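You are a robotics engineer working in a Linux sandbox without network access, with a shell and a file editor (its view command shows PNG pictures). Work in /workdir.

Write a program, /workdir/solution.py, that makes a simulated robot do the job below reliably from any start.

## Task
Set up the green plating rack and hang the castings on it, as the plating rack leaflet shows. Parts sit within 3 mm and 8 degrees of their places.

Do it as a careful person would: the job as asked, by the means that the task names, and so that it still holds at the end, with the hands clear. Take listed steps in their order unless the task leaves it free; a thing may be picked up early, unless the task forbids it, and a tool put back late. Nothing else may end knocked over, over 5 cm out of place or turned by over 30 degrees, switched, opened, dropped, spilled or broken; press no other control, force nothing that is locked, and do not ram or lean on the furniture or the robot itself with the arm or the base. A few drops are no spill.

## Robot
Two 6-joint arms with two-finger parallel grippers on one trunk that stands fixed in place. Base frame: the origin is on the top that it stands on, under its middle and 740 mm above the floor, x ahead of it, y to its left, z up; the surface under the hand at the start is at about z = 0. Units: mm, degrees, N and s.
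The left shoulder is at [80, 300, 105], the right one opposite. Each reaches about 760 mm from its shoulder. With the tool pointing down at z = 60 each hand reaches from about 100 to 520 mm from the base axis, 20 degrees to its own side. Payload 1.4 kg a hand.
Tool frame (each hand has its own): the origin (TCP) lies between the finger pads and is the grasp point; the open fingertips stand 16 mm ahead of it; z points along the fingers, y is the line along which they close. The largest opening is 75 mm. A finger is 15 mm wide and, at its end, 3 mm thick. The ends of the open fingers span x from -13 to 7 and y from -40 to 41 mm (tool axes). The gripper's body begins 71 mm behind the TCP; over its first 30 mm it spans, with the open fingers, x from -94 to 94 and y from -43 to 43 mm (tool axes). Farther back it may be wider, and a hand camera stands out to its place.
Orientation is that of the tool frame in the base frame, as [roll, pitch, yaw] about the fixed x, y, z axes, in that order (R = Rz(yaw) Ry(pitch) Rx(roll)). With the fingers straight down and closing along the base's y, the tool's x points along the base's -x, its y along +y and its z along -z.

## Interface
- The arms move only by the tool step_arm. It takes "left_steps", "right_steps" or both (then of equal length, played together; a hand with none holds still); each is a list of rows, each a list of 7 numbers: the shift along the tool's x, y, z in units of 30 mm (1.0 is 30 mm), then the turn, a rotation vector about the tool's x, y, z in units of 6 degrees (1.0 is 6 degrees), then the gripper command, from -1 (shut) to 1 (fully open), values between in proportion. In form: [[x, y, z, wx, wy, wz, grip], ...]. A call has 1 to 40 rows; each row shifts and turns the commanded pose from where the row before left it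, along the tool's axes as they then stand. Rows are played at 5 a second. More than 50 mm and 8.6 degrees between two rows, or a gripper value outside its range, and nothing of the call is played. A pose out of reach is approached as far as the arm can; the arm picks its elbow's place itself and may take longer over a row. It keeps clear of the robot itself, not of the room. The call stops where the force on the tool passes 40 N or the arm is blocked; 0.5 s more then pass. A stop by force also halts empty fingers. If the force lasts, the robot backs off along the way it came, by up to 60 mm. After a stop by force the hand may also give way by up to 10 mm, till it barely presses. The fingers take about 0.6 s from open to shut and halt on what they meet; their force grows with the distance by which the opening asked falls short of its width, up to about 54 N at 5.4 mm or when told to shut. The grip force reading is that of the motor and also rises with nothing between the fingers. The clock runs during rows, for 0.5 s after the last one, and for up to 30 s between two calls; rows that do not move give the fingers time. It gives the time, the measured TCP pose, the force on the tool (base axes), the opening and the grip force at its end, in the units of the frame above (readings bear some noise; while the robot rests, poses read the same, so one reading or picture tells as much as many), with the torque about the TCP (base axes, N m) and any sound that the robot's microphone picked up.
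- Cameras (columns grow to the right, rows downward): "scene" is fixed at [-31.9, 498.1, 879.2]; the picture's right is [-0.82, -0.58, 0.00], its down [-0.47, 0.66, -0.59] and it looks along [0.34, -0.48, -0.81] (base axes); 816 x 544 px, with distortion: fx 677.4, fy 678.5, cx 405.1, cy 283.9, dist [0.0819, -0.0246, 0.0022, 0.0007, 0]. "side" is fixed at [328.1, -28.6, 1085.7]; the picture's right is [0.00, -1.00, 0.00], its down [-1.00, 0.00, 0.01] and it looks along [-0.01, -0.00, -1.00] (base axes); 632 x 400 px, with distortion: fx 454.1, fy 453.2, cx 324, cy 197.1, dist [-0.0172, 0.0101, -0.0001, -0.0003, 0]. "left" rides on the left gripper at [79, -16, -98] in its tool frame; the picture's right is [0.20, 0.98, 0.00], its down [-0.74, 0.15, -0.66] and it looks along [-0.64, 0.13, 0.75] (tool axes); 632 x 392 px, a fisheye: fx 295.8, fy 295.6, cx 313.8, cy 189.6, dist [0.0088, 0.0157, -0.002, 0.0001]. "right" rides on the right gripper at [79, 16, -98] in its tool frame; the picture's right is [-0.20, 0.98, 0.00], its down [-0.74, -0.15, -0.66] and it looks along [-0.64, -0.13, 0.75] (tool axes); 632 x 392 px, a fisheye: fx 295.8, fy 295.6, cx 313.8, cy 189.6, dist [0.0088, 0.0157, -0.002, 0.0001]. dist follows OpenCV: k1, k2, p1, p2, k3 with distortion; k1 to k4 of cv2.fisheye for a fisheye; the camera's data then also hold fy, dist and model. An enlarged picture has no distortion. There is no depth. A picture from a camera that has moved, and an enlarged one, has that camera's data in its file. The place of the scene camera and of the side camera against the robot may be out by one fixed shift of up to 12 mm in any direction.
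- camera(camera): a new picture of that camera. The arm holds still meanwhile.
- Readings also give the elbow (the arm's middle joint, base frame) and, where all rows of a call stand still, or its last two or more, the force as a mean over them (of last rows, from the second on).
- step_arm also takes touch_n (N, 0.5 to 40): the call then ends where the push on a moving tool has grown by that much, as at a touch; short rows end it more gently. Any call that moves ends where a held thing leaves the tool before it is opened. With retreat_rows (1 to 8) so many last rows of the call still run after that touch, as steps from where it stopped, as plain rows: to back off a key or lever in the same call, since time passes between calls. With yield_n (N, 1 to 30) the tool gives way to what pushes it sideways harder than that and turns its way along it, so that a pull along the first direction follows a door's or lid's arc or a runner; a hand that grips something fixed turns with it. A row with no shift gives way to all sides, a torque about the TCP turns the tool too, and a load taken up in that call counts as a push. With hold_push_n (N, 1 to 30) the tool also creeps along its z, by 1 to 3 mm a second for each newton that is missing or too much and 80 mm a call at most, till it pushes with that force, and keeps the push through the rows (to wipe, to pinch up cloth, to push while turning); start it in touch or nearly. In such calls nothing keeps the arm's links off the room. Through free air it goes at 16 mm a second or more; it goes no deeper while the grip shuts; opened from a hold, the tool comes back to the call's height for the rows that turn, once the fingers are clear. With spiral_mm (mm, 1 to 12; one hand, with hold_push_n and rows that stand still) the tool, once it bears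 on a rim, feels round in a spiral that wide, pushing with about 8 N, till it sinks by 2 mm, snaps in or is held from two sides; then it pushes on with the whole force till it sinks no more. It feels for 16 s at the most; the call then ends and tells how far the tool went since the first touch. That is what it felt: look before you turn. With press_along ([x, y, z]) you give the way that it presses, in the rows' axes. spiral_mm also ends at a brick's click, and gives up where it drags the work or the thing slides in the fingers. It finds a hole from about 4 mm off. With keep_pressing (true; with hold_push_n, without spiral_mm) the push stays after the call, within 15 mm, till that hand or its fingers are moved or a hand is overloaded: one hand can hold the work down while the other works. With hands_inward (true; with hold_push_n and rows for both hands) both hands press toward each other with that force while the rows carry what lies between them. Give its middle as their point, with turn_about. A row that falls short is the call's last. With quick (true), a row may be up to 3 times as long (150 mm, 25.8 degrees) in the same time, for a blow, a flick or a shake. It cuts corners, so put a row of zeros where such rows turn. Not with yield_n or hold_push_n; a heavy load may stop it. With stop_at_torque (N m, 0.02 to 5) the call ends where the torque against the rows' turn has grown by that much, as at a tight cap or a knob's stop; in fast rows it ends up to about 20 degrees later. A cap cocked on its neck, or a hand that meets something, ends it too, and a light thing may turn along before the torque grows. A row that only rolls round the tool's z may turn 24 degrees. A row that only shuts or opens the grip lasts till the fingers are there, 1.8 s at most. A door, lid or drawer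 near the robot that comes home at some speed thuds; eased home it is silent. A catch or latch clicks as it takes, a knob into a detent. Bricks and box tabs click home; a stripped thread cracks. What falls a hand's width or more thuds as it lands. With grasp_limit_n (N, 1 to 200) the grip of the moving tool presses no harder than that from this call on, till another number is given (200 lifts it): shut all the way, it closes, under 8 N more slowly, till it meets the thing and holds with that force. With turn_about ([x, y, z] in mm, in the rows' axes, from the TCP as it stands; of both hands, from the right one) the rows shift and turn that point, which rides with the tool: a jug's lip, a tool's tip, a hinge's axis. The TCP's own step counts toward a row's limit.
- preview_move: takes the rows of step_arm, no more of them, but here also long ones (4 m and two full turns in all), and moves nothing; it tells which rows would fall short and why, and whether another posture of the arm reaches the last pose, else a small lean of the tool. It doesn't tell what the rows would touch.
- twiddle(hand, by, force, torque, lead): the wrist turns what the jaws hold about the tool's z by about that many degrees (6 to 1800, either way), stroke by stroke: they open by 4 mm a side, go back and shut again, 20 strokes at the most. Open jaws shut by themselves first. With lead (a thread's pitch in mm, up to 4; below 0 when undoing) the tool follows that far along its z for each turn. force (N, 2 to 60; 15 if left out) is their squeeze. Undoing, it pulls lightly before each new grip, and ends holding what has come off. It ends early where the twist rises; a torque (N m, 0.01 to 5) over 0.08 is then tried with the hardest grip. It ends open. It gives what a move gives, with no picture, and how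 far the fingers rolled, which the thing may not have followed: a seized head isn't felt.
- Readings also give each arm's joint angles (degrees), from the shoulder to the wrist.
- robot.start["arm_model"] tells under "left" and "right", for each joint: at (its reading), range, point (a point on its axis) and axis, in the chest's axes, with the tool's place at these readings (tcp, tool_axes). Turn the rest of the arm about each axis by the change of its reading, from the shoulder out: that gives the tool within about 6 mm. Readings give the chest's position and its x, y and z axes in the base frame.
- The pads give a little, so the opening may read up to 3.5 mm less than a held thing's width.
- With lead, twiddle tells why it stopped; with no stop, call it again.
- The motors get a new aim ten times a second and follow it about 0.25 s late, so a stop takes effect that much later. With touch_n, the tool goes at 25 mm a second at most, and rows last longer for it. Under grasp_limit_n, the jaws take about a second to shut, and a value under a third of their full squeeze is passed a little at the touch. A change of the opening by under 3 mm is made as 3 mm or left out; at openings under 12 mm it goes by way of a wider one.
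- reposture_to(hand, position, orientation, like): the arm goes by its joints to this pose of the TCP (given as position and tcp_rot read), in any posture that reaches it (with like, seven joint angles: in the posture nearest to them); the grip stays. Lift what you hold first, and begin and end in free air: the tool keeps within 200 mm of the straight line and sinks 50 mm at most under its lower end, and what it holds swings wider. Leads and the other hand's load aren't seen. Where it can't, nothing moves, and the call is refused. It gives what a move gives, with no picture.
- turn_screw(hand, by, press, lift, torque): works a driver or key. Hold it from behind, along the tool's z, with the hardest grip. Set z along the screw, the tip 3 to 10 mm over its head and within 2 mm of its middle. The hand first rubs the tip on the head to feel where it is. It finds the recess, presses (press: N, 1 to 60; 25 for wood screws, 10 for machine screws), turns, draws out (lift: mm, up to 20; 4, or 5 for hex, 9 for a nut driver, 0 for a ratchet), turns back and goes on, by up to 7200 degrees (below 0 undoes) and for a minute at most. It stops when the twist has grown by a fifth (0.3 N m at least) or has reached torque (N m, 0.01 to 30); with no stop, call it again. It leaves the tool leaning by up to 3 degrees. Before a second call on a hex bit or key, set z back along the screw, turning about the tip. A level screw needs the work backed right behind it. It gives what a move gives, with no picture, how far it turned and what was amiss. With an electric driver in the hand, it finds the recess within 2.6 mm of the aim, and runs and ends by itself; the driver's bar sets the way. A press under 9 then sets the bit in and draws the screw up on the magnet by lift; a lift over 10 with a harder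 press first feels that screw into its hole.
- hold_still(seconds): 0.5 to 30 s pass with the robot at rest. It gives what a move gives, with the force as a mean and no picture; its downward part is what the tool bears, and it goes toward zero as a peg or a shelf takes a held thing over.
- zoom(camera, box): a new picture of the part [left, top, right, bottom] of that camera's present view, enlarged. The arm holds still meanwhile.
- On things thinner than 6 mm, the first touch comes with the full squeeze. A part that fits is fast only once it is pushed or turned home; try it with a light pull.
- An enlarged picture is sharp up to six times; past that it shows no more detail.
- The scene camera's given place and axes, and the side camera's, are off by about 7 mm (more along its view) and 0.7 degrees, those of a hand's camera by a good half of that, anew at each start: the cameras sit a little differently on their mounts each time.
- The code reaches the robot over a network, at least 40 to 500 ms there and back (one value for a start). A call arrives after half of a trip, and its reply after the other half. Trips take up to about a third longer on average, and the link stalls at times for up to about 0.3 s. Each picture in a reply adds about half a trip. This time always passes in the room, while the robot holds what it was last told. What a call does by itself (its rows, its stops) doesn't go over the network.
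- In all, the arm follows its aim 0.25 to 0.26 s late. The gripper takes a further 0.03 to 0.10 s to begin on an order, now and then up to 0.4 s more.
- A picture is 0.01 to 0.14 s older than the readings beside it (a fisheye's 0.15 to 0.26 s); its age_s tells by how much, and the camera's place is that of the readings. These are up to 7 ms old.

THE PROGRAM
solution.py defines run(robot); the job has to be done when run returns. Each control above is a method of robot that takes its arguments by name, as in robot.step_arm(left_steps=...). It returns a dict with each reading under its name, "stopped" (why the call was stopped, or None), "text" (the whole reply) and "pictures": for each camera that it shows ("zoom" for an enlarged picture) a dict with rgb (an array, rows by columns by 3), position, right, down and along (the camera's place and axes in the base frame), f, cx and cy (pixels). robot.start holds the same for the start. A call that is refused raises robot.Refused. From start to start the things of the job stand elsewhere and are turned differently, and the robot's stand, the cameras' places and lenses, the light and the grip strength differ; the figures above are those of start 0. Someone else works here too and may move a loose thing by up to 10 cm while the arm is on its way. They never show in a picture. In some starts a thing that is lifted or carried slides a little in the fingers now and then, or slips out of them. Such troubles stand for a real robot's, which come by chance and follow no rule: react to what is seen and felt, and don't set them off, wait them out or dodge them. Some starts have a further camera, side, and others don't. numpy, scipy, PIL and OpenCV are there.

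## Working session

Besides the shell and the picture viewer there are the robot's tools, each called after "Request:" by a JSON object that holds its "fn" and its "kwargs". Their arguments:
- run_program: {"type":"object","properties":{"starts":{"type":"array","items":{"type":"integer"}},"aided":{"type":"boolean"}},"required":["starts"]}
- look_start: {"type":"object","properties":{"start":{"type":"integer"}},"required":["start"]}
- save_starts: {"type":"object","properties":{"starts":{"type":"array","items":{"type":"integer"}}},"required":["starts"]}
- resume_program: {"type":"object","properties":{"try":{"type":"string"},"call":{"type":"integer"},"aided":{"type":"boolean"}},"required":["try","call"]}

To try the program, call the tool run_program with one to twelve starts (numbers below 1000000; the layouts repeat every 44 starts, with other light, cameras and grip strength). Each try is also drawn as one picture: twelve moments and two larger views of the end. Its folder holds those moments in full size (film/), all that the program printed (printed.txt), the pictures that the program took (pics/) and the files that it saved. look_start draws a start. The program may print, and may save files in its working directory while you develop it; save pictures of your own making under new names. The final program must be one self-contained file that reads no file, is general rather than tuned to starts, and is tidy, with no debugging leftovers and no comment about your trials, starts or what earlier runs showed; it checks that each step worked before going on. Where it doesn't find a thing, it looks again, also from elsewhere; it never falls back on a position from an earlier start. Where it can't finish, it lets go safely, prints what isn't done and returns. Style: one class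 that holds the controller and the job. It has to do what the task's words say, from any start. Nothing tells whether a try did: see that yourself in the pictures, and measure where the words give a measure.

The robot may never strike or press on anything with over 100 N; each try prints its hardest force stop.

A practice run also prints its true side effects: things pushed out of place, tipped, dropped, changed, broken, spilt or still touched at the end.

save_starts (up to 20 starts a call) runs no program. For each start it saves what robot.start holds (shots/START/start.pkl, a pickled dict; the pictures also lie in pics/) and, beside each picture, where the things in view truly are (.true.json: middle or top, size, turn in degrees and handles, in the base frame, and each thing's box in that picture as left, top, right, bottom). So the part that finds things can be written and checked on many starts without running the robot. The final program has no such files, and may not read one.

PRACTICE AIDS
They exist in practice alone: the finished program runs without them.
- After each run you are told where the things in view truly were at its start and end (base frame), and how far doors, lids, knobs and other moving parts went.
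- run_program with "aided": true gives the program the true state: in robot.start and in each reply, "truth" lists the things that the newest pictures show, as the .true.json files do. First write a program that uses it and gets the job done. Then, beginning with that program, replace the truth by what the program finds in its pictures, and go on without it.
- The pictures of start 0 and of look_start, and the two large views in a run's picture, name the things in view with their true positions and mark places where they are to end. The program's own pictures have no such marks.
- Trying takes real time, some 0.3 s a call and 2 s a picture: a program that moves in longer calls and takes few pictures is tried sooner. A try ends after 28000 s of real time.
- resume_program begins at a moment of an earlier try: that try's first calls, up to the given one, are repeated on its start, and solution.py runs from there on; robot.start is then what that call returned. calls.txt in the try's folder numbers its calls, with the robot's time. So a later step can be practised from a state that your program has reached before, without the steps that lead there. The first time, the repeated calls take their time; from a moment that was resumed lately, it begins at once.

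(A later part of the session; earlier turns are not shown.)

```bash
cd /workdir && sed -n '421,651p' src/p5.py
```

```text
                and (abs(self.held_miss(arm, place)) < [3, 3, 6, 7, 7, 15]).all())

    def seat_part(self, arm, seat):
        """Carries the held part to its seat, puts it in and lets go."""
        thing = arm.held
        put = {'bar': self.lay_bar, 'hook': self.plant_hook}.get(seat.kind, self.hang_casting)
        for _ in range(5):
            reach = self.best_seating(arm, seat, Bag(pose=inv(arm.hold), width=arm.width))
            if not reach:
                break
            place = inv(self.rack.pose) @ reach.tool @ arm.hold
            way = self.way_in(seat.kind, reach.tool, True)
            self.make_way(arm, reach.tool)
            self.travel(arm, self.solve(arm, way[0]))
            self.watch(arm, thing, way[-2])
            hold = arm.hold
            if not self.attempt(self.sight_held, arm, self.sight_rack(arm)) or abs(twist(inv(hold) @ arm.hold)).max() > 7:
                arm.hold = hold  # the leaflet behind the rack can mislead, so look again over the table
                self.park(arm)
                self.sight_held(arm)
                continue
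            target = self.rack.pose @ place @ inv(arm.hold)
            if abs(twist(inv(reach.tool) @ target)).max() > 7:
                continue
            arm.way_out = self.way_in(seat.kind, target, True)[-2::-1]
            if put(arm, place):
                thing.seat, seat.thing, thing.on_rack = seat, thing, place
                self.let_go(arm)
                return
            self.back_out(arm)
        raise Setback(f'the {seat.kind} does not go into its seat')

    def seat_miss(self, seat):
        """How far, in mm and in degrees, a seat's part was last seen from its place."""
        off = inv(seat.pose) @ seat.thing.on_rack
        angle = np.degrees(np.arccos(min(1, abs(off[0, 0])))) if seat.kind in RADIUS else norm(twist(off)[3:])
        return norm(off[:3, 3]), angle

    def inspect(self, arm, seat):
        """Checks that a part has stayed in its seat: with the hands' cameras, or else with the fixed ones."""
        if not self.sight_at_rack(arm, seat.thing):
            self.review()
        elif seat.kind in RADIUS:
            seat.thing.on_rack = seat.pose

    def remeasure(self, thing, views):
        """The pose of a part on the rack that suits all these views best.  A casting may be anywhere on its prong."""
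        shape, masks = SHAPES[thing.kind], [self.masked_for(view, thing) for view in views]
        guesses, results = [thing.on_rack], []
        if thing.kind in RADIUS:
            guesses = [thing.seat.pose @ frame(x, .6, rz=yaw) for x in np.linspace(-6, 6, 9) for yaw in (0, -14, 14)]
        for guess in guesses:
            known = Bag(pose=self.rack.pose @ guess, cov=spread([1, .6, .3, *SEAT_PLAY[thing.kind]]))
            hits = count = 0
            for view, hidden in zip(views, masks):
                found = fit(view, shape, known.pose, known.cov, hidden, (5, 4, 3, 3), known.pose)
                known = found if found.count > 25 and found.score > GOOD_SCORE[shape.colour] else known
                hits, count = hits + found.score * found.count, count + found.count
            results.append(Bag(pose=known.pose, score=hits / (count + 10), count=count))
        for view, hidden in zip(views, masks):
            if shape.colour == 'silver' and view.name in self.backdrops:  # the label's letters also fit a silver outline
                new = changes(view, self.backdrops[view.name])
                for found in results:
                    found.score += (filled(view, shape, found.pose, hidden, new) - .37) / len(views)
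        return max(zip(results, guesses), key=lambda pair: pair[0].score - abs(twist(inv(thing.seat.pose) @ pair[1])).sum() / 200)[0]

    def review_seat(self, seat, views):
        """Measures a seat's part.  One that was thought to be there may be gone, and one that was thought lost be there."""
        thing = seat.thing or Bag(kind=seat.kind, pose=self.rack.pose @ seat.pose, seat=seat, on_rack=seat.pose)
        found = self.remeasure(thing, views)
        if found.score > (.55 if SHAPES[seat.kind].colour == 'silver' else .3) + .35 * (not seat.thing):
            self.things += [thing] * (not seat.thing)
            seat.thing, thing.on_rack = thing, inv(self.rack.pose) @ found.pose
        elif seat.thing and found.count > 40:
            print(f'a {seat.kind} has left its seat')
            self.forget(thing)

    def review(self):
        """Measures all that is on the rack with the fixed cameras, which see best how far along its prong a casting is."""
        self.uncover(self.rack.pose)
        views = [view for name in self.fixed if (view := self.gauged_view(name))]
        for seat in self.seats:
            if seat.thing or seat.attempts and self.missing(seat.kind):
                self.review_seat(seat, views)
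        if not self.seated('large hoop'):
            self.backdrops = {view.name: view for view in views}
        self.carry_along()

    def turn_hook(self, seat):
        """Takes a hook that stands in its socket by the collar, and turns its curl to the back."""
        yaw = heading(seat.thing.on_rack)
        turn = self.best_turn(seat, yaw)
        if not turn:
            raise Setback('no room to turn the hook')
        arm = turn.arm
        self.pick(arm, seat.thing, turn.grasp)
        tool = self.tool_pose(arm)
        axis = frame(*(tool @ arm.hold)[:3, 3])
        yaw = heading(inv(self.rack.pose) @ tool @ arm.hold)
        self.glide(arm, [axis @ frame(rz=-angle) @ inv(axis) @ tool for angle in np.linspace(0, yaw, 8)[1:]], 10., free=False)
        self.bring(arm, frame(z=-.5) @ seat.pose, [2, 2, 1.5, 3, 3, 1.2], free=False)
        self.let_go(arm)
        self.inspect(arm, seat)

    def take_hold(self, seat):
        """Closes the handier hand on a part that is on the rack, and gives that arm."""
        choice = cheapest([Bag(arm=arm, grasp=grasp, cost=grasp.cost + reach.cost)
                           for arm, grasp in itertools.product(self.arms, GRASPS[seat.kind])
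                           if (reach := self.best_reach(arm, seat.kind, seat.thing.pose, grasp, True, seat.thing))])
        if not choice:
            raise Setback(f'no room to put the {seat.kind} right')
        self.pick(choice.arm, seat.thing, choice.grasp)
        return choice.arm

    def shift_casting(self, seat):
        """Moves a casting along its prong, and turns it square."""
        arm = self.take_hold(seat)
        self.bring(arm, frame(z=4) @ seat.thing.on_rack, pace=3., free=False)
        self.bring(arm, frame(0, .5, 4) @ seat.aim, [.5, 1.2, 2, 4, 1.5, 1.5], pace=3.)
        self.bring(arm, frame(0, .5, 1.3) @ seat.aim, [1, 1.5, 1.3, 4, 2.5, 2], pace=3., free=False)
        self.let_go(arm)
        self.inspect(arm, seat)

    def take_out(self, seat):
        """Takes a part that does not sit well off the rack again."""
        self.lift(self.take_hold(seat))

    # ------------------------------------------------------------ the job

    def is_done(self, seat, limits=(2.2, 5.5)):
        return bool(seat.thing) and (np.array(self.seat_miss(seat)) < limits).all()

    def bears_castings(self, seat):
        return any(other.thing and other.base is seat for other in self.seats)

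    def needs_work(self, seat):
        blocked = seat.base and not seat.base.thing or self.bears_castings(seat)
        return not self.is_done(seat) and not blocked and seat.attempts < ATTEMPTS

    def fetch(self, seat):
        """Takes up a part for a seat, or moves one to where it can be taken up the right way."""
        self.daring = 0.
        plan = not self.in_doubt and self.plan(seat)
        if not plan:
            self.survey()
            while not (plan := self.plan(seat)) and self.daring < 6:
                self.daring += 2
        if not plan:
            seat.attempts += 3
            self.review()
            raise Setback(f'no {seat.kind} can be taken')
        self.tries.append(Bag(kind=seat.kind, arm=plan.arm, grasp=plan.grasp, at=plan.thing.pose[:3, 3]))
        self.pick(plan.arm, plan.thing, plan.grasp)
        self.lift(plan.arm)
        if plan.via is not None:
            self.set_down(plan.arm, [plan.via])

    def work_on(self, seat):
        if any(arm.held for arm in self.arms):
            raise Setback('a hand is not free')
        if seat.thing:
            {'bar': self.take_out, 'hook': self.turn_hook}.get(seat.kind, self.shift_casting)(seat)
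        else:
            self.fetch(seat)
        for arm in self.arms:
            if arm.held:
                self.seat_part(arm, seat)
                self.inspect(arm, seat)

    def free_hand(self, arm):
        """Brings a hand clear and empty."""
        if arm.held and arm.held.seat:
            self.let_go(arm)
        if arm.held and not self.holds_well(arm):
            self.forget(arm.held)
            arm.held = None
            self.set_grip(arm, arm.width + SPARE_OPENING[True])
        self.back_out(arm)
        if arm.held:
            self.set_down(arm, self.free_places(arm.held))

    def unload(self, arm):
        """Lets go of a part that cannot be carried to a free place, as low as there is room to go."""
        others, tool = self.robot_balls([self.other(arm)]), self.tool_pose(arm)
        path = (self.solve(arm, frame(z=-down) @ tool) for down in range(5, 400, 5))
        path = list(itertools.takewhile(lambda q: leeway(q) > 0 and self.gaps_at(arm, q, others, False).min() > 0, path))
        if path:
            self.drive(arm, path, 10., free=False)
        self.let_go(arm)

    def attempt(self, step, *arguments, tries=1):
        """Runs a step, again after a setback if there are tries left, and tells whether it came through."""
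        for _ in range(tries):
            try:
                step(*arguments)
                return True
            except (Setback, self.robot.Refused, *FAILED_MEASURES) as setback:
                print(setback)
        return False

    def complete(self, seats):
        """Works on these seats, and checks them, till none needs any more."""
        while any(self.needs_work(seat) for seat in seats):
            for seat in seats:
                while self.needs_work(seat):
                    seat.attempts += 1
                    if not self.attempt(self.work_on, seat):
                        self.recover()
                        if seat.thing:
                            break
            self.attempt(self.review, tries=2)

    def recover(self):
        self.in_doubt = True
        for arm in self.arms:
            if not self.attempt(self.free_hand, arm, tries=4) and arm.held:
                self.attempt(self.unload, arm)

    def run(self):
        for arm in self.arms:
            self.attempt(self.raise_arm, arm)
        if self.attempt(self.get_ready, tries=3):
            for step in range(len(PARTS)):
                self.complete([seat for seat in self.seats if seat.kind in PARTS[:step + 1]])
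        for seat in self.seats:
            if not self.is_done(seat, (3, 8)):
                print(f'not done: a {seat.kind} is', 'not quite in its place' if seat.thing else 'missing from the rack')


def run(robot):
    PlatingRackJob(robot).run()
```

```bash
cd /workdir && cat > e1.py <<'E'
from ed import *
rep("""        glancing = shape.sheen * (edges[:, 12] > .4) * ((rays * limit).sum(1) > 0)
""","""        glancing = shape.sheen * (edges[:, 12] > .4) * ((rays * limit).sum(1) > 0) * (abs(limit[:, 0]) < .5)
""")
rep('''"""A shape that is bare steel up to x = coloured_from, and looks grey at angles whose sine is below `sheen`."""''',
    '''"""A shape that is bare steel up to x = coloured_from; its tall faces look grey at angles whose sine is below `sheen`."""''')
rep('''def rack_guesses(''','''def prong_tips_show(view, pose, hidden):
    """From -1 to 1: whether the prongs' tips are grey where they stand in front of a bar's green face."""
    if apply(inv(pose), view.pose[:3, 3])[0] > -25:
        return 0.
    face = paint(view, [CORNERS * [0, 114, 8] - [3, 0, 0]], pose)
    tips = paint(view, [CORNERS * [0, 1.5, 1.7] + [-25, y, -6.2] for y in PRONGS], pose) > hidden
    return np.sign(.08 - tint(view, 'green')[tips & (face > 0)]).sum() / (tips.sum() + 10)


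def rack_guesses(''')
rep("""                fits.append((found.score + support(view, SHAPES['prongs'], found.pose, hidden) / 2 - number / 12, found))
""","""                prongs = min(1.2, support(view, SHAPES['prongs'], found.pose, hidden)) / 2
                fits.append((found.score * (1 + prong_tips_show(view, found.pose, hidden)) + prongs - number / 12, found))
""")
E
python3 e1.py && sed -i 's|out.append((g.score,s,g.score+s/2-k/12))|t=prong_tips_show(v,g.pose,h);out.append((g.score,s,g.score*(1+t)+min(s,1.2)/2-k/12,t))|; s|%.0f/%.0f.%(100\*a,100\*s) for a,s,_ in out|%.0f/%.0f/%.0f'"'"'%(100*a,100*s,100*t) for a,s,_,t in out|' a37.py && python3 a37.py 38.23 38.7 | grep -v "best [01] margin 0.[4-9]"; python3 a37.py 33.3 33.5 30.21 30.22 30.24| awk '{print $7}' | sort -n | head -3
cat > a38.py <<'E'
from v import *
for r in sys.argv[1:]:
    D=load(r);seen=set()
    for n,f in enumerate(D['fits']):
        if f['kind']!='cbar' or f['v'] in seen: continue
        seen.add(f['v']);f,v,h,sh=fitview(D,n)
        g=fit(v,sh,f['guess'],f['cov'],h) if f['cov'] is not None else best_fit(v,sh,f['guess'],[3,3,1.5,.4,.4,1.5],h)
        if abs(g.count-f['count'])>15 or abs(g.score-f['score'])>.08: print(r,n,f['who'],'%.2f n%d -> %.2f n%d'%(f['score'],f['count'],g.score,g.count),'tips %.1f'%prong_tips_show(v,g.pose,h),twist(inv(f['pose'] if f['cov'] is None else f['guess'])@g.pose).round(1))
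E
python3 a38.py 38.23 38.7 33.3
```

```text
38.23 206 sc best 3 margin 0.53 | 0/8/0 0/9/0 95/24/0 100/124/0 0/9/0 1/24/0
38.23 247 sc best 3 margin 0.53 | 2/19/0 0/8/0 96/22/0 100/161/0 1/11/0 5/27/0
38.23 299 sc best 3 margin 0.68 | 3/21/0 3/7/0 97/23/0 100/136/17 1/8/0 50/17/0
38.23 362 sc best 3 margin 1.14 | 1/9/0 1/19/0 89/151/-96 99/184/19 54/14/0 0/12/0
38.23 419 sc best 2 margin 0.72 | 0/40/0 3/11/0 100/162/0 95/52/-55 1/9/0 89/14/0
38.23 502 sc best 3 margin 0.70 | 0/11/0 0/18/0 95/150/-89 100/162/0 91/15/0 0/9/0
38.7 115 sc best 3 margin 1.39 | 1/9/0 1/24/0 94/0/-97 100/124/0 5/29/0 0/9/0
38.7 176 sc best 2 margin 1.68 | 3/23/0 3/12/0 98/190/75 92/200/-95 48/9/0 56/17/0
38.7 221 sc best 2 margin 1.66 | 3/23/0 3/12/0 98/190/73 91/200/-96 48/7/0 55/18/0
38.7 300 sc best 3 margin 0.66 | 8/27/0 0/16/0 100/62/0 100/0/97 2/10/0 3/17/0
38.7 434 sc best 3 margin 0.34 | 3/14/0 3/75/0 95/62/0 100/186/0 3/14/0 0/14/0
38.7 489 sc best 3 margin 0.34 | 8/14/0 7/76/0 95/62/0 100/186/0 2/16/0 0/13/0
0.02
0.02
0.15
38.23 116 sight_part 0.82 n201 -> 0.72 n200 tips 0.0 [-0.1  0.2  0.3  0.1  0.1 -0.1]
38.23 269 sight_part 0.94 n169 -> 0.87 n290 tips 0.4 [-0.   0.1 -0.1  0.1  0.3 -0.4]
38.23 270 sight_part 0.97 n121 -> 0.93 n237 tips 0.4 [-0.2  0.3 -0.2  0.1  0.1 -0.2]
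38.23 271 sight_held 0.98 n55 -> 0.99 n89 tips 0.7 [-1.6 -0.1  0.  -0.   0.   0.9]
38.23 321 sight_part 0.70 n173 -> 0.81 n271 tips 0.0 [0.6 0.1 0.3 0.2 0.1 0.1]
38.23 322 sight_part 0.91 n161 -> 0.89 n260 tips 0.0 [ 0.1  0.  -0.1  0.   0.1  0.1]
38.23 323 sight_held 0.95 n106 -> 0.96 n142 tips 0.0 [-0.2 -1.1 -0.1  0.1  0.5 -1.3]
38.23 325 sight_held 0.96 n96 -> 0.96 n135 tips 0.0 [-0.1 -0.1 -0.1 -0.3 -0.  -0. ]
38.23 328 sight_held 0.88 n98 -> 0.77 n136 tips 0.0 [-0.9  0.1 -0.2 -0.2  0.1  0.2]
38.23 332 sight_held 0.86 n96 -> 0.90 n134 tips 0.0 [-0.7  0.4 -1.1 -0.7 -0.   0.5]
38.23 336 sight_at_rack 0.82 n144 -> 0.89 n218 tips 0.0 [-0.2 -0.2 -3.5  1.4 -0.7  0.4]
38.23 376 sight_part 0.91 n167 -> 0.83 n295 tips 1.0 [-0.4  0.1  0.1 -0.  -0.1 -0.1]
38.23 377 sight_part 1.00 n110 -> 0.89 n211 tips 0.9 [ 0.4 -0.1  0.3  0.  -0.1 -0.2]
38.23 378 sight_held 0.93 n56 -> 0.92 n91 tips 0.9 [-0.   0.3  0.   0.2  0.  -0.2]
38.23 380 sight_held 1.00 n72 -> 0.97 n91 tips 0.5 [ 0.1 -0.2 -0.2  0.1 -0.1 -0.6]
38.23 387 sight_held 0.00 n8 -> 0.70 n23 tips 0.3 [ 0.   0.8  0.   0.1 -0.  -0.2]
38.23 433 sight_part 0.86 n155 -> 0.85 n279 tips 0.9 [-1.8 -2.3 -0.2  0.  -0.1 -0.1]
38.23 434 sight_part 0.85 n110 -> 0.79 n209 tips 0.6 [-0.6 -2.9  0.2 -0.1 -0.1 -0. ]
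38.23 435 sight_held 0.93 n56 -> 0.94 n86 tips 0.7 [-1.4 -3.4  0.2  0.1 -0.1 -0.1]
38.23 437 sight_held 0.41 n58 -> 0.53 n60 tips -0.7 [-2.7 -0.1  0.4 -0.  -0.  -0.6]
38.23 441 sight_held 0.16 n57 -> 1.00 n57 tips -0.9 [ 3.3  0.1 -0.4  0.   0.   1. ]
38.23 445 sight_held 0.97 n77 -> 0.95 n98 tips 0.6 [ 4.3  1.4 -0.5  0.3 -0.1  2.5]
38.23 448 sight_held 0.00 n72 -> 1.00 n70 tips 0.4 [-0.5 -0.   0.   0.1 -0.  -0.5]
38.23 465 sight_held 0.97 n68 -> 0.92 n88 tips -0.3 [-3.2 -1.4 -0.  -0.3 -0.2 -3.8]
38.23 472 sight_held 0.00 n10 -> 0.58 n24 tips 0.1 [ 0.8 -0.7  0.   0.1 -0.1  1.4]
38.23 512 sight_part 0.87 n159 -> 0.85 n283 tips 0.9 [-1.4 -2.6 -0.1  0.  -0.1 -0.1]
38.23 513 sight_part 0.90 n110 -> 0.82 n211 tips 0.4 [-0.1 -3.5  0.2 -0.  -0.1 -0. ]
38.23 514 sight_held 0.94 n52 -> 0.92 n84 tips 0.5 [-2.8 -3.4  0.4 -0.2 -0.  -1.2]
38.23 516 sight_held 0.43 n65 -> 0.63 n65 tips -0.6 [-2.6 -0.1  0.4 -0.  -0.  -0.4]
38.7 143 sight_part 1.00 n146 -> 0.89 n246 tips 0.9 [-0.1 -0.1  0.1  0.  -0.2 -0. ]
38.7 144 sight_part 0.93 n135 -> 0.84 n237 tips 0.9 [-0.7 -2.6  0.1  0.  -0.1 -0.4]
38.7 145 sight_held 0.99 n85 -> 0.91 n117 tips 1.0 [-0.5 -2.2  0.1  0.  -0.2 -0.2]
38.7 147 sight_held 0.90 n40 -> 0.86 n81 tips 0.9 [ 0.1 -1.   0.2 -0.  -0.1  0.4]
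38.7 150 sight_held 0.99 n82 -> 0.89 n121 tips 0.9 [-0.2 -1.1  0.2  0.2 -0.1 -1.3]
38.7 151 refit 0.87 n181 -> 0.95 n179 tips 0.0 [-1.4 -0.7  0.3 -0.  -1.2 -2. ]
38.7 154 sight_held 0.99 n85 -> 0.72 n117 tips -1.0 [ 0.6 -4.6 -0.1  0.2 -0.3  1.2]
38.7 158 sight_at_rack 0.98 n133 -> 0.93 n182 tips 0.8 [ 0.4  1.1 -2.6 -1.  -0.3 -0. ]
38.7 206 sight_part 0.08 n172 -> 0.89 n294 tips 0.1 [ 0.4 -1.1  1.2 -0.1  0.2 -0.4]
38.7 284 sight_part 0.75 n158 -> 0.86 n258 tips 0.1 [ 0.2  0.   0.1  0.  -0.   0.1]
38.7 285 sight_part 0.89 n123 -> 0.89 n205 tips 0.0 [ 0.1  0.  -0.  -0.  -0.  -0. ]
38.7 286 sight_held 0.92 n64 -> 1.00 n89 tips 0.0 [ 1.2 -0.1 -0.1 -0.2 -0.2 -1.1]
38.7 338 sight_part 0.82 n170 -> 0.90 n289 tips -0.9 [ 1.3 -3.1  0.  -0.   0.2  0.4]
38.7 339 sight_part 0.70 n121 -> 0.85 n227 tips -1.0 [-0.3 -2.5  0.1 -0.1 -0.1  0.1]
38.7 340 sight_held 0.85 n60 -> 0.93 n90 tips -1.0 [ 0.1 -2.5 -0.1  0.2 -0.1  0.5]
38.7 349 sight_held 0.93 n72 -> 0.74 n87 tips -0.9 [ 0.9 -1.3  0.1  0.1 -0.1  1.9]
38.7 358 sight_held 0.92 n84 -> 0.81 n98 tips -0.9 [-1.5 -1.7  0.1  0.3 -0.1  0. ]
38.7 361 sight_held 0.10 n83 -> 0.43 n83 tips -0.9 [-3.4  0.   0.5 -0.1 -0.  -1.1]
38.7 366 sight_held 1.00 n20 -> 0.71 n35 tips -0.9 [-0.7 -1.4  0.2  0.1 -0.1  0.7]
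38.7 370 sight_at_rack 0.40 n25 -> 0.44 n72 tips -0.9 [ 0.1 -0.2 -0.8  0.9 -1.3  0.1]
38.7 375 sight_held 0.34 n67 -> 0.89 n104 tips -0.9 [ 0.2 -3.   0.2 -0.1 -0.   0.8]
38.7 378 sight_held 0.90 n92 -> 0.82 n116 tips -0.9 [-1.4 -0.4  0.3  0.  -0.   0.6]
38.7 381 sight_held 0.62 n91 -> 0.90 n91 tips -0.9 [ 1.   0.4 -0.1  0.   0.  -0.4]
38.7 383 refit 0.43 n143 -> 0.49 n225 tips 0.0 [ 0.5 -2.4  1.   1.1 -0.2 -2.1]
38.7 385 sight_held 0.89 n83 -> 0.95 n114 tips -0.9 [-1.1 -0.6  0.4  0.1 -0.1  0.2]
38.7 389 refit 0.12 n146 -> 0.50 n220 tips 0.0 [-0.2 -2.   0.9  0.9 -0.2 -1.4]
38.7 391 sight_held 0.90 n86 -> 0.96 n115 tips -0.9 [-2.3 -1.   0.5  0.  -0.1  0.8]
38.7 395 refit 0.42 n130 -> 0.50 n220 tips 0.0 [ 1.9 -1.   0.6  0.8 -0.2 -2. ]
38.7 397 sight_held 0.90 n84 -> 0.87 n115 tips -0.9 [-0.6 -0.1  0.2  0.1 -0.   0.3]
38.7 401 refit 0.04 n142 -> 0.48 n221 tips 0.0 [-0.5 -1.9  0.8  0.8 -0.1 -1. ]
38.7 403 sight_held 0.90 n87 -> 0.94 n117 tips -0.9 [-2.5 -0.8  0.4 -0.  -0.1  1.1]
38.7 406 sight_held 0.65 n89 -> 0.88 n89 tips -0.9 [ 1.3  0.8 -0.1  0.   0.  -0.3]
38.7 407 refit 0.13 n152 -> 0.47 n230 tips 0.0 [-1.6 -2.2  1.1  0.8 -0.3 -0.3]
38.7 461 sight_part 0.42 n162 -> 0.85 n282 tips 0.0 [-0.3 -3.5  0.8 -0.2  0.   0.1]
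38.7 515 sight_part 0.85 n176 -> 0.90 n276 tips 0.0 [ 0.1 -0.   0.1 -0.   0.   0.1]
38.7 516 sight_part 0.80 n153 -> 0.87 n253 tips 0.0 [ 0.   0.  -0.1  0.   0.1  0. ]
38.7 517 sight_held 0.92 n105 -> 0.95 n143 tips 0.0 [-0.4  0.   0.1  0.1 -0.4 -0.4]
38.7 519 sight_held 1.00 n97 -> 0.99 n139 tips 0.0 [ 0.6  3.  -0.2 -0.  -0.   1.3]
38.7 522 sight_held 0.95 n102 -> 0.99 n145 tips 0.0 [ 0.1  0.  -0.3  0.1  0.   0. ]
38.7 526 sight_held 0.99 n94 -> 0.99 n141 tips 0.0 [ 0.9  0.4 -0.5  0.   0.4  0.3]
38.7 530 sight_at_rack 0.90 n145 -> 0.93 n205 tips 0.0 [ 0.4  0.1 -2.1 -0.6  0.2 -0. ]
```

```bash
cd /workdir && python3 a37.py 33.3 33.5 30.21 30.22 30.24 30.26 30.28| awk '$7<0.3'; cat > x.py <<'E'
from v import *
ims=[]
for r,N in (('38.23',[434,435,437,336,387]),('38.7',[154,519,530])):
    D=load(r)
    for n in N:
        f,v,h,sh=fitview(D,n)
        g=fit(v,sh,f['guess'],f['cov'],h) if f['cov'] is not None else best_fit(v,sh,f['guess'],[3,3,1.5,.4,.4,1.5],h)
        ims.append(over(v,[(sh,g.pose)],400,hidden=h,txt=f"#{n} {g.score:.2f}"))
show(ims)
E
python3 x.py
```

```text
30.21 40 si best 0 margin 0.23 | 86/181/0 84/15/0 2/0/7 0/48/0 47/15/0 80/165/0
30.21 41 si best 0 margin 0.15 | 72/191/0 68/27/0 0/0/-92 0/35/0 47/35/0 74/177/0
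30.21 84 si best 0 margin 0.02 | 67/189/0 61/16/0 14/0/-92 17/49/0 47/15/0 82/176/0
30.22 209 ri best 1 margin 0.02 | 81/44/0 81/47/0 1/12/0 1/25/0 2/32/0 0/25/0
30.26 46 si best 1 margin 0.28 | 95/9/0 99/182/0 2/11/0 1/0/-92 87/151/0 16/13/0
```

View /workdir/m.png

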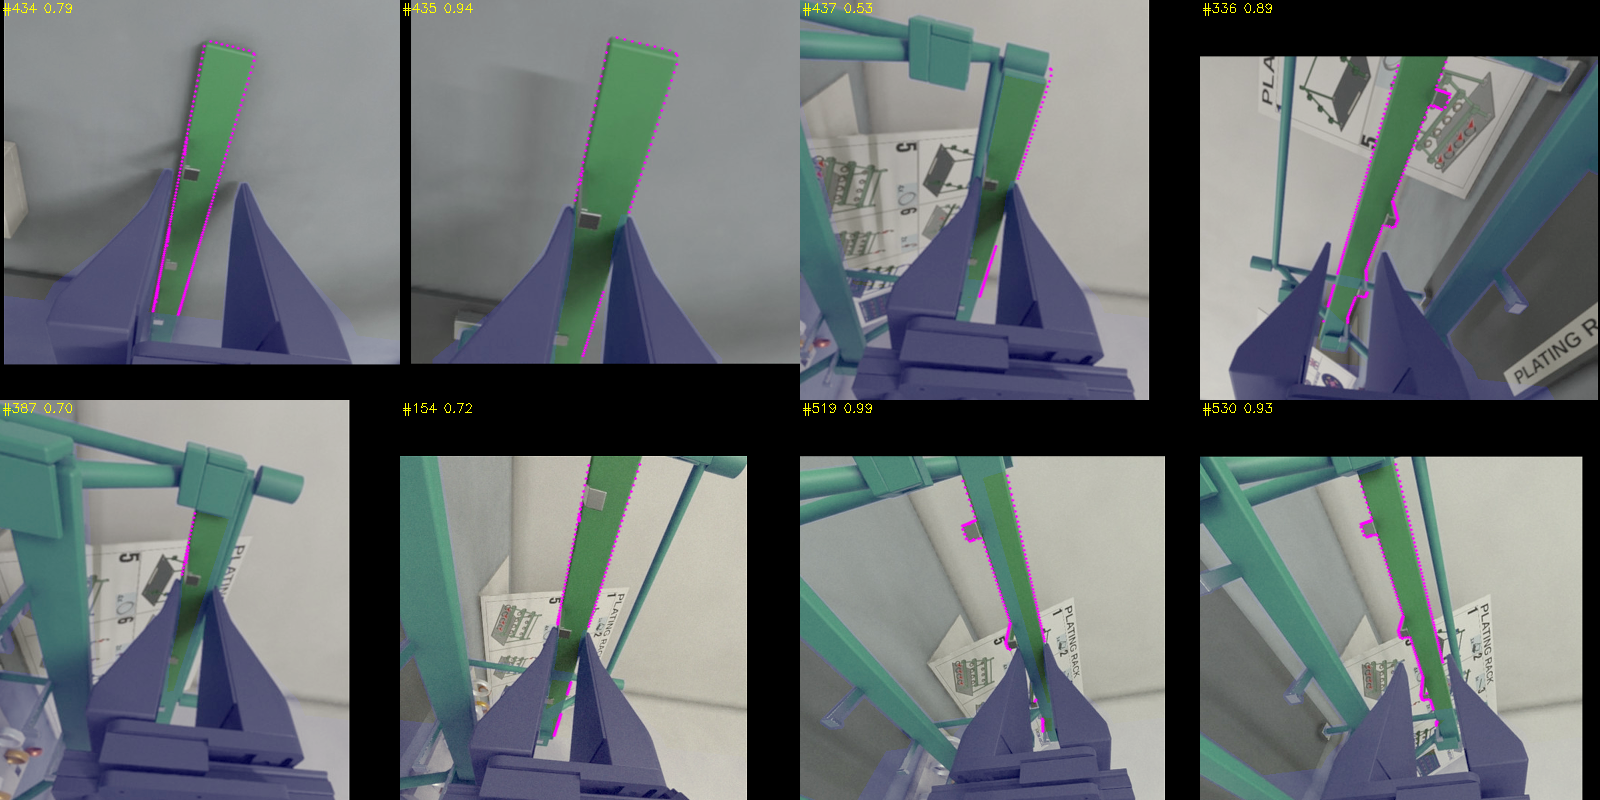

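```bash
cd /workdir && cat > e1.py <<'E'
from ed import *
rep("""                prongs = min(1.2, support(view, SHAPES['prongs'], found.pose, hidden)) / 2
                fits.append((found.score * (1 + prong_tips_show(view, found.pose, hidden)) + prongs - number / 12, found))
""","""                prongs = support(view, SHAPES['prongs'], found.pose, hidden) / 2
                fits.append((found.score * (1 + prong_tips_show(view, found.pose, hidden)) + prongs - number / 9, found))
""")
rep("""                or first and is_bar and not bar_ends_show(view, found.pose, hidden):
            return False
""","""                or first and is_bar and not (bar_ends_show(view, found.pose, hidden)
                                             and prong_tips_show(view, found.pose, hidden) > -.7):
            return False
""")
rep("""        hidden = self.masked_for(view, arm.held)

        def tipped""","""        hidden = self.masked_for(view, arm.held)
        if kind == 'bar' and len(outline(view, CLOSE_UPS[kind], arm.held.pose, hidden)[0]) < 30:  # green in front of green
            return Bag(pose=arm.held.pose, cov=spread([1.5] * 6))

        def tipped""")
rep("askew = 3 if kind in RADIUS else .5","askew = 3 if kind in RADIUS or arm.width > 15 else .5")
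E
python3 e1.py && python3 chk.py; ./mk.sh t2.py
```

```text
undefined set() unused set()
{'setback'} unused {'_'}
2359 solution.py
```

Request:
{"fn": "run_program", "kwargs": {"starts": [23,7], "aided": true}}

```text
start 23: the program ran to its end; ended at 849 s after 407 calls; force stops 0; side effects: none; picture: runs/039_start23/film.png
truly, at the start (base frame, mm): plating rack frame middle [381.0, -273.0, 108.0], turned -91.0 degrees; pronged bar middle [406.0, -105.0, 9.0], turned -6.0 degrees; pronged bar middle [367.0, -44.0, 9.0], turned -1.0 degrees; pronged bar middle [363.0, 7.0, 9.0], turned 1.0 degrees; cast ring middle [224.0, -527.0, 12.0], turned -130.0 degrees; cast ring middle [113.0, -431.0, 12.0], turned -35.0 degrees; cast ring middle [444.0, -576.0, 12.0], turned 123.0 degrees; cast ring middle [137.0, -508.0, 12.0], turned -118.0 degrees; cast medium hoop middle [290.0, -497.0, 20.0], turned -90.0 degrees; cast medium hoop middle [330.0, -497.0, 20.0], turned -90.0 degrees; cast medium hoop middle [370.0, -497.0, 20.0], turned -90.0 degrees; cast medium hoop middle [410.0, -497.0, 20.0], turned -90.0 degrees; cast large hoop middle [290.0, -441.0, 23.0], turned -90.0 degrees; cast large hoop middle [330.0, -441.0, 23.0], turned -90.0 degrees; cast large hoop middle [370.0, -441.0, 23.0], turned -90.0 degrees; cast large hoop middle [410.0, -441.0, 23.0], turned -90.0 degrees
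truly, at the end (base frame, mm): plating rack frame middle [381.0, -273.0, 108.0], turned -91.0 degrees; pronged bar middle [399.0, -273.0, 171.0], turned -91.0 degrees; pronged bar middle [309.0, -272.0, 71.0], turned -90.0 degrees; pronged bar middle [354.0, -274.0, 121.0], turned -91.0 degrees; cast ring middle [224.0, -527.0, 12.0], turned -130.0 degrees; cast ring middle [113.0, -431.0, 12.0], turned -35.0 degrees; cast ring middle [444.0, -576.0, 12.0], turned 123.0 degrees; cast ring middle [137.0, -508.0, 12.0], turned -118.0 degrees; cast medium hoop middle [290.0, -497.0, 20.0], turned -90.0 degrees; cast medium hoop middle [330.0, -497.0, 20.0], turned -90.0 degrees; cast medium hoop middle [370.0, -497.0, 20.0], turned -90.0 degrees; cast medium hoop middle [410.0, -497.0, 20.0], turned -90.0 degrees; cast large hoop middle [290.0, -441.0, 23.0], turned -90.0 degrees; cast large hoop middle [330.0, -441.0, 23.0], turned -90.0 degrees; cast large hoop middle [370.0, -441.0, 23.0], turned -90.0 degrees; cast large hoop middle [410.0, -441.0, 23.0], turned -90.0 degrees
b0.7/1 b0.9/1 b0.2/1 r- r- r- r- m- m- m- m- l- l- l- l- h- h-

start 7: the program ran to its end; ended at 528 s after 244 calls; force stops 0; side effects: none; picture: runs/039_start7/film.png
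truly, at the start (base frame, mm): plating rack frame middle [388.0, 83.0, 108.0], turned -93.0 degrees; pronged bar middle [363.0, 256.0, 9.0], turned 177.0 degrees; pronged bar middle [397.0, 323.0, 9.0], turned -1.0 degrees; pronged bar middle [363.0, 392.0, 9.0], turned -2.0 degrees; cast ring middle [134.0, -219.0, 12.0], turned -46.0 degrees; cast ring middle [286.0, -270.0, 12.0], turned 13.0 degrees; cast ring middle [145.0, -38.0, 12.0], turned 160.0 degrees; cast ring middle [470.0, -165.0, 12.0], turned -96.0 degrees; cast medium hoop middle [303.0, -151.0, 20.0], turned -88.0 degrees; cast medium hoop middle [343.0, -149.0, 20.0], turned -88.0 degrees; cast medium hoop middle [383.0, -148.0, 20.0], turned -88.0 degrees; cast medium hoop middle [423.0, -146.0, 20.0], turned -88.0 degrees; cast large hoop middle [301.0, -95.0, 23.0], turned -88.0 degrees; cast large hoop middle [341.0, -93.0, 23.0], turned -88.0 degrees; cast large hoop middle [381.0, -92.0, 23.0], turned -88.0 degrees; cast large hoop middle [421.0, -90.0, 23.0], turned -88.0 degrees
truly, at the end (base frame, mm): plating rack frame middle [388.0, 83.0, 108.0], turned -93.0 degrees; pronged bar middle [407.0, 80.0, 171.0], turned -93.0 degrees; pronged bar middle [317.0, 88.0, 71.0], turned -93.0 degrees; pronged bar middle [362.0, 85.0, 121.0], turned -93.0 degrees; cast ring middle [134.0, -219.0, 12.0], turned -46.0 degrees; cast ring middle [286.0, -270.0, 12.0], turned 13.0 degrees; cast ring middle [145.0, -38.0, 12.0], turned 160.0 degrees; cast ring middle [470.0, -165.0, 12.0], turned -96.0 degrees; cast medium hoop middle [303.0, -151.0, 20.0], turned -88.0 degrees; cast medium hoop middle [343.0, -149.0, 20.0], turned -88.0 degrees; cast medium hoop middle [383.0, -148.0, 20.0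], turned -88.0 degrees; cast medium hoop middle [423.0, -146.0, 20.0], turned -88.0 degrees; cast large hoop middle [301.0, -95.0, 23.0], turned -88.0 degrees; cast large hoop middle [341.0, -93.0, 23.0], turned -88.0 degrees; cast large hoop middle [381.0, -92.0, 23.0], turned -88.0 degrees; cast large hoop middle [421.0, -90.0, 23.0], turned -88.0 degrees
b1.0/1 b1.3/1 b1.1/0 r- r- r- r- m- m- m- m- l- l- l- l- h- h-
```

```bash
cd /workdir && cp -r src old/src_039 && cat sm.sh fk.sh && ./sm.sh 39.23 140 1500; ./sm.sh 39.7 140 1000; timeout 570 ./fk.sh 0 5 7 11 21 25 7m 23
```

```text
#!/bin/bash
./lg.sh $1 | grep -E "TOUCH|PRINT|text|BLOCKED|take_out|shift_cast|turn_hook|Error|via \(|MOVED" | grep -v '!! [a-z]' | sed -E 's/ F \[.*//; s/^\[[0-9]+\] REVIEW (.)[a-z ]*/\1/; s/PRINT //; s/ hoop//; s/grasp.*via/via/; s/ degrees//; s/the arm would meet//; s/ yaw / y/; s/ TRUE (.*) [-0-9.]+\]/ T\1]/; s/array//' | grep -v "arm stopped" | cut -c1-${2:-110} | awk '{printf "%s; ",$0}' | cut -c1-${3:-2500}; echo
#!/bin/bash
export OMP_NUM_THREADS=1; echo $@ | tr ' ' '\n' | xargs -P2 -n1 python3 fake.py > /tmp/f1 2>&1; grep -c " ok " /tmp/f1; sed -E 's/via [a-z]( x[0-9])?(, )?//g' /tmp/f1 | grep -vE "ok [0-9]+s (T h( x2)?)?(, )?$" | cut -c1-200
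[98] -> right [362 15 9.] via (([215., -40., 3.]), 180) 42.2; [112] TOUCH 2.2 [-2.9 -2.9 0 1.3 -.5 .4]; [158] text ['stopped in row 10 (left hand): the held thing left the tool']; [192] -> left [222 -42 3.] via (([170., -40., 3.]), 150) 28.4; [207] TOUCH .4 [-.4 -.6 -.5 0 -.1 -.]; [268] BLOCKED [.2 .6 8 -2 -.3 .1] T[-.1 -1.5 7.9 1]; [286] -> left [404 -98 9.] via (([350., -40., 3.]), 60) 46.8; [299] TOUCH .5 [-1.9 -.6 1.7 .2 -.4 -.]; [353] BLOCKED [-.5 -.5 -9 1.6 .6 -.1] T[-1 -6.7 16.9 1]; [369] BLOCKED [-.7 -2.8 9.9 -3.1 -.5 -.7] T[-.1 .3 9.9 1]; [382] BLOCKED [-.1 -.7 9.8 -1.8 -.4 -.2] T[-1.1 1.3 9.9 0]; 

[108] -> left [367 405 9.] via (([305., 360., 3.]), 90) 35.2; [122] TOUCH -.8 [.9 .5 .7 -.1 0 -.2]; [168] -> left [366 247 9.] via (([350., 320., 3.]), -90) 39.6; [181] TOUCH 1.1 [-1 .6 -.5 0 0 .1]; 

8
5 [367, 85, -2] ok 67s T b, 
7 [388, 83, -3] ok 100s no clear way for left arm, T r, 
21 [390, 40, 0] ok 83s T r, 
7m [459, 71, -8] ok 80s T b, T r, 
23 [381, -273, -1] ok 140s T b x2, T r, T l x3, large hoop does not go into its seat, no clear way for right arm, 
```

```bash
cd /workdir && ./mk.sh
```

```text
2352 solution.py
```

Request:
{"fn": "run_program", "kwargs": {"starts": [23,4,9,6], "aided": true}}

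```text
start 23: the program ran to its end; ended at 1885 s after 863 calls; force stops 0; side effects: rack large hoop is still touched; picture: runs/040_start23/film.png
truly, at the start (base frame, mm): plating rack frame middle [381.0, -273.0, 108.0], turned -91.0 degrees; pronged bar middle [406.0, -105.0, 9.0], turned -6.0 degrees; pronged bar middle [367.0, -44.0, 9.0], turned -1.0 degrees; pronged bar middle [363.0, 7.0, 9.0], turned 1.0 degrees; cast ring middle [224.0, -527.0, 12.0], turned -130.0 degrees; cast ring middle [113.0, -431.0, 12.0], turned -35.0 degrees; cast ring middle [444.0, -576.0, 12.0], turned 123.0 degrees; cast ring middle [137.0, -508.0, 12.0], turned -118.0 degrees; cast medium hoop middle [290.0, -497.0, 20.0], turned -90.0 degrees; cast medium hoop middle [330.0, -497.0, 20.0], turned -90.0 degrees; cast medium hoop middle [370.0, -497.0, 20.0], turned -90.0 degrees; cast medium hoop middle [410.0, -497.0, 20.0], turned -90.0 degrees; cast large hoop middle [290.0, -441.0, 23.0], turned -90.0 degrees; cast large hoop middle [330.0, -441.0, 23.0], turned -90.0 degrees; cast large hoop middle [370.0, -441.0, 23.0], turned -90.0 degrees; cast large hoop middle [410.0, -441.0, 23.0], turned -90.0 degrees
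truly, at the end (base frame, mm): plating rack frame middle [381.0, -273.0, 108.0], turned -91.0 degrees; pronged bar middle [399.0, -274.0, 171.0], turned -91.0 degrees; pronged bar middle [354.0, -272.0, 121.0], turned -91.0 degrees; pronged bar middle [310.0, -272.0, 71.0], turned -91.0 degrees; cast ring middle [397.0, -249.0, 155.0], turned -91.0 degrees; cast ring middle [397.0, -300.0, 155.0], turned 89.0 degrees; cast ring middle [397.0, -352.0, 155.0], turned -95.0 degrees; cast ring middle [399.0, -197.0, 155.0], turned -91.0 degrees; cast medium hoop middle [354.0, -194.0, 101.0], turned -90.0 degrees; cast medium hoop middle [353.0, -246.0, 101.0], turned -90.0 degrees; cast medium hoop middle [351.0, -298.0, 101.0], turned -92.0 degrees; cast medium hoop middle [350.0, -350.0, 101.0], turned -90.0 degrees; cast large hoop middle [307.0, -194.0, 49.0], turned -91.0 degrees; cast large hoop middle [262.0, -353.0, 71.0], turned 91.0 degrees; cast large hoop middle [179.0, -164.0, 18.0], turned -60.0 degrees; cast large hoop middle [410.0, -441.0, 23.0], turned -90.0 degrees
                                              ^^^^^^^^^^^^^^^^^^^^^^^^
KeyError: 'enough'

b0.7/1 b0.4/1 b1.2/1 r1.5/1 r1.1/1 r0.6/1 r1.0/2 m0.7/1 m1.0/1 m1.6/1 m1.8/1 l0.0/0 l- l- l- h- h-

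start 4: the program ran to its end; ended at 1874 s after 1164 calls; force stops 0; side effects: none; picture: runs/040_start4/film.png
truly, at the start (base frame, mm): plating rack frame middle [329.0, 105.0, 108.0], turned -91.0 degrees; pronged bar middle [286.0, 298.0, 9.0], turned -6.0 degrees; pronged bar middle [280.0, 427.0, 9.0], turned -4.0 degrees; pronged bar middle [277.0, 367.0, 9.0], turned 1.0 degrees; cast ring middle [430.0, -181.0, 12.0], turned 131.0 degrees; cast ring middle [206.0, -34.0, 12.0], turned -60.0 degrees; cast ring middle [230.0, -253.0, 12.0], turned 158.0 degrees; cast ring middle [425.0, -46.0, 12.0], turned 8.0 degrees; cast medium hoop middle [255.0, -191.0, 20.0], turned -83.0 degrees; cast medium hoop middle [295.0, -186.0, 20.0], turned -83.0 degrees; cast medium hoop middle [335.0, -180.0, 20.0], turned -83.0 degrees; cast medium hoop middle [374.0, -175.0, 20.0], turned -83.0 degrees; cast large hoop middle [248.0, -135.0, 23.0], turned -83.0 degrees; cast large hoop middle [288.0, -130.0, 23.0], turned -83.0 degrees; cast large hoop middle [327.0, -125.0, 23.0], turned -83.0 degrees; cast large hoop middle [367.0, -120.0, 23.0], turned -83.0 degrees
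truly, at the end (base frame, mm): plating rack frame middle [330.0, 105.0, 108.0], turned -91.0 degrees; pronged bar middle [348.0, 105.0, 171.0], turned -91.0 degrees; pronged bar middle [303.0, 107.0, 121.0], turned -91.0 degrees; pronged bar middle [258.0, 106.0, 71.0], turned -91.0 degrees; cast ring middle [347.0, 131.0, 155.0], turned 89.0 degrees; cast ring middle [348.0, 183.0, 155.0], turned -91.0 degrees; cast ring middle [345.0, 27.0, 155.0], turned -92.0 degrees; cast ring middle [346.0, 79.0, 155.0], turned -92.0 degrees; cast medium hoop middle [301.0, 81.0, 101.0], turned 89.0 degrees; cast medium hoop middle [300.0, 29.0, 101.0], turned 88.0 degrees; cast medium hoop middle [303.0, 185.0, 101.0], turned -90.0 degrees; cast medium hoop middle [302.0, 133.0, 101.0], turned -91.0 degrees; cast large hoop middle [257.0, 79.0, 49.0], turned -63.0 degrees; cast large hoop middle [258.0, 184.0, 48.0], turned -90.0 degrees; cast large hoop middle [255.0, 28.0, 49.0], turned -97.0 degrees; cast large hoop middle [256.0, 132.0, 48.0], turned -92.0 degrees
b0.9/1 b0.3/1 b1.4/0 r0.3/1 r0.3/1 r0.3/0 r0.5/1 m0.8/1 m0.7/1 m1.1/2 m1.0/2 l0.7/2 l0.1/2 l0.6/2 l- h1.5/3 h1.5/2

start 9: the program ran to its end; ended at 1483 s after 691 calls; force stops 0; side effects: none; picture: runs/040_start9/film.png
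truly, at the start (base frame, mm): plating rack frame middle [390.0, 90.0, 108.0], turned -90.0 degrees; pronged bar middle [350.0, 264.0, 9.0], turned 0.0 degrees; pronged bar middle [348.0, 323.0, 9.0], turned -3.0 degrees; pronged bar middle [317.0, 397.0, 9.0], turned -8.0 degrees; cast ring middle [102.0, -18.0, 12.0], turned 17.0 degrees; cast ring middle [154.0, -232.0, 12.0], turned 14.0 degrees; cast ring middle [100.0, -59.0, 12.0], turned 5.0 degrees; cast ring middle [481.0, -277.0, 4.0], turned 30.0 degrees; cast medium hoop middle [306.0, -208.0, 20.0], turned -81.0 degrees; cast medium hoop middle [346.0, -202.0, 20.0], turned -81.0 degrees; cast medium hoop middle [386.0, -196.0, 20.0], turned -81.0 degrees; cast medium hoop middle [425.0, -190.0, 20.0], turned -81.0 degrees; cast large hoop middle [298.0, -152.0, 23.0], turned -81.0 degrees; cast large hoop middle [338.0, -146.0, 23.0], turned -81.0 degrees; cast large hoop middle [377.0, -141.0, 23.0], turned -81.0 degrees; cast large hoop middle [417.0, -135.0, 23.0], turned -81.0 degrees
truly, at the end (base frame, mm): plating rack frame middle [390.0, 90.0, 108.0], turned -90.0 degrees; pronged bar middle [319.0, 91.0, 71.0], turned -90.0 degrees; pronged bar middle [364.0, 91.0, 121.0], turned -90.0 degrees; pronged bar middle [409.0, 91.0, 171.0], turned -90.0 degrees; cast ring middle [407.0, 65.0, 155.0], turned 90.0 degrees; cast ring middle [407.0, 13.0, 155.0], turned 89.0 degrees; cast ring middle [407.0, 117.0, 155.0], turned 90.0 degrees; cast ring middle [406.0, 169.0, 155.0], turned -89.0 degrees; cast medium hoop middle [362.0, 169.0, 101.0], turned -89.0 degrees; cast medium hoop middle [361.0, 117.0, 101.0], turned -90.0 degrees; cast medium hoop middle [362.0, 65.0, 101.0], turned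 -91.0 degrees; cast medium hoop middle [363.0, 13.0, 101.0], turned -90.0 degrees; cast large hoop middle [317.0, 65.0, 49.0], turned -89.0 degrees; cast large hoop middle [317.0, 169.0, 48.0], turned -86.0 degrees; cast large hoop middle [317.0, 13.0, 49.0], turned -92.0 degrees; cast large hoop middle [317.0, 116.0, 48.0], turned -89.0 degrees
b1.1/0 b0.8/1 b0.9/2 r1.0/3 r1.1/0 r0.9/1 r0.9/0 m0.5/1 m0.8/1 m0.9/1 m1.3/0 l1.0/2 l0.6/1 l0.6/1 l0.9/1 h1.4/3 h1.3/2

start 6: the program ran to its end; ended at 1400 s after 717 calls; force stops 0; side effects: none; picture: runs/040_start6/film.png
truly, at the start (base frame, mm): plating rack frame middle [390.0, 90.0, 108.0], turned -90.0 degrees; pronged bar middle [379.0, 252.0, 9.0], turned 0.0 degrees; pronged bar middle [363.0, 362.0, 9.0], turned 0.0 degrees; pronged bar middle [320.0, 304.0, 9.0], turned 2.0 degrees; cast ring middle [453.0, -151.0, 12.0], turned 83.0 degrees; cast ring middle [171.0, 29.0, 12.0], turned -8.0 degrees; cast ring middle [446.0, -272.0, 12.0], turned -62.0 degrees; cast ring middle [406.0, -313.0, 12.0], turned -71.0 degrees; cast medium hoop middle [290.0, -147.0, 20.0], turned -90.0 degrees; cast medium hoop middle [330.0, -147.0, 20.0], turned -90.0 degrees; cast medium hoop middle [370.0, -147.0, 20.0], turned -90.0 degrees; cast medium hoop middle [410.0, -147.0, 20.0], turned -90.0 degrees; cast large hoop middle [290.0, -91.0, 23.0], turned -90.0 degrees; cast large hoop middle [330.0, -91.0, 23.0], turned -90.0 degrees; cast large hoop middle [370.0, -91.0, 23.0], turned -90.0 degrees; cast large hoop middle [410.0, -91.0, 23.0], turned -90.0 degrees
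truly, at the end (base frame, mm): plating rack frame middle [390.0, 90.0, 108.0], turned -90.0 degrees; pronged bar middle [364.0, 91.0, 121.0], turned -90.0 degrees; pronged bar middle [319.0, 91.0, 71.0], turned -90.0 degrees; pronged bar middle [409.0, 91.0, 171.0], turned -90.0 degrees; cast ring middle [406.0, 12.0, 155.0], turned 90.0 degrees; cast ring middle [406.0, 169.0, 155.0], turned 90.0 degrees; cast ring middle [407.0, 65.0, 155.0], turned -86.0 degrees; cast ring middle [407.0, 117.0, 155.0], turned -90.0 degrees; cast medium hoop middle [363.0, 169.0, 101.0], turned -89.0 degrees; cast medium hoop middle [363.0, 65.0, 101.0], turned -90.0 degrees; cast medium hoop middle [362.0, 117.0, 101.0], turned -90.0 degrees; cast medium hoop middle [361.0, 13.0, 101.0], turned -90.0 degrees; cast large hoop middle [315.0, 168.0, 48.0], turned -89.0 degrees; cast large hoop middle [317.0, 13.0, 48.0], turned -92.0 degrees; cast large hoop middle [318.0, 117.0, 48.0], turned -90.0 degrees; cast large hoop middle [317.0, 65.0, 48.0], turned -90.0 degrees
b0.7/1 b0.7/1 b0.4/1 r0.6/2 r0.6/2 r1.1/0 r0.6/2 m1.0/1 m0.6/1 m0.8/1 m0.6/1 l1.5/1 l1.0/3 l1.3/0 l0.2/1 h1.9/3 h1.5/3
```

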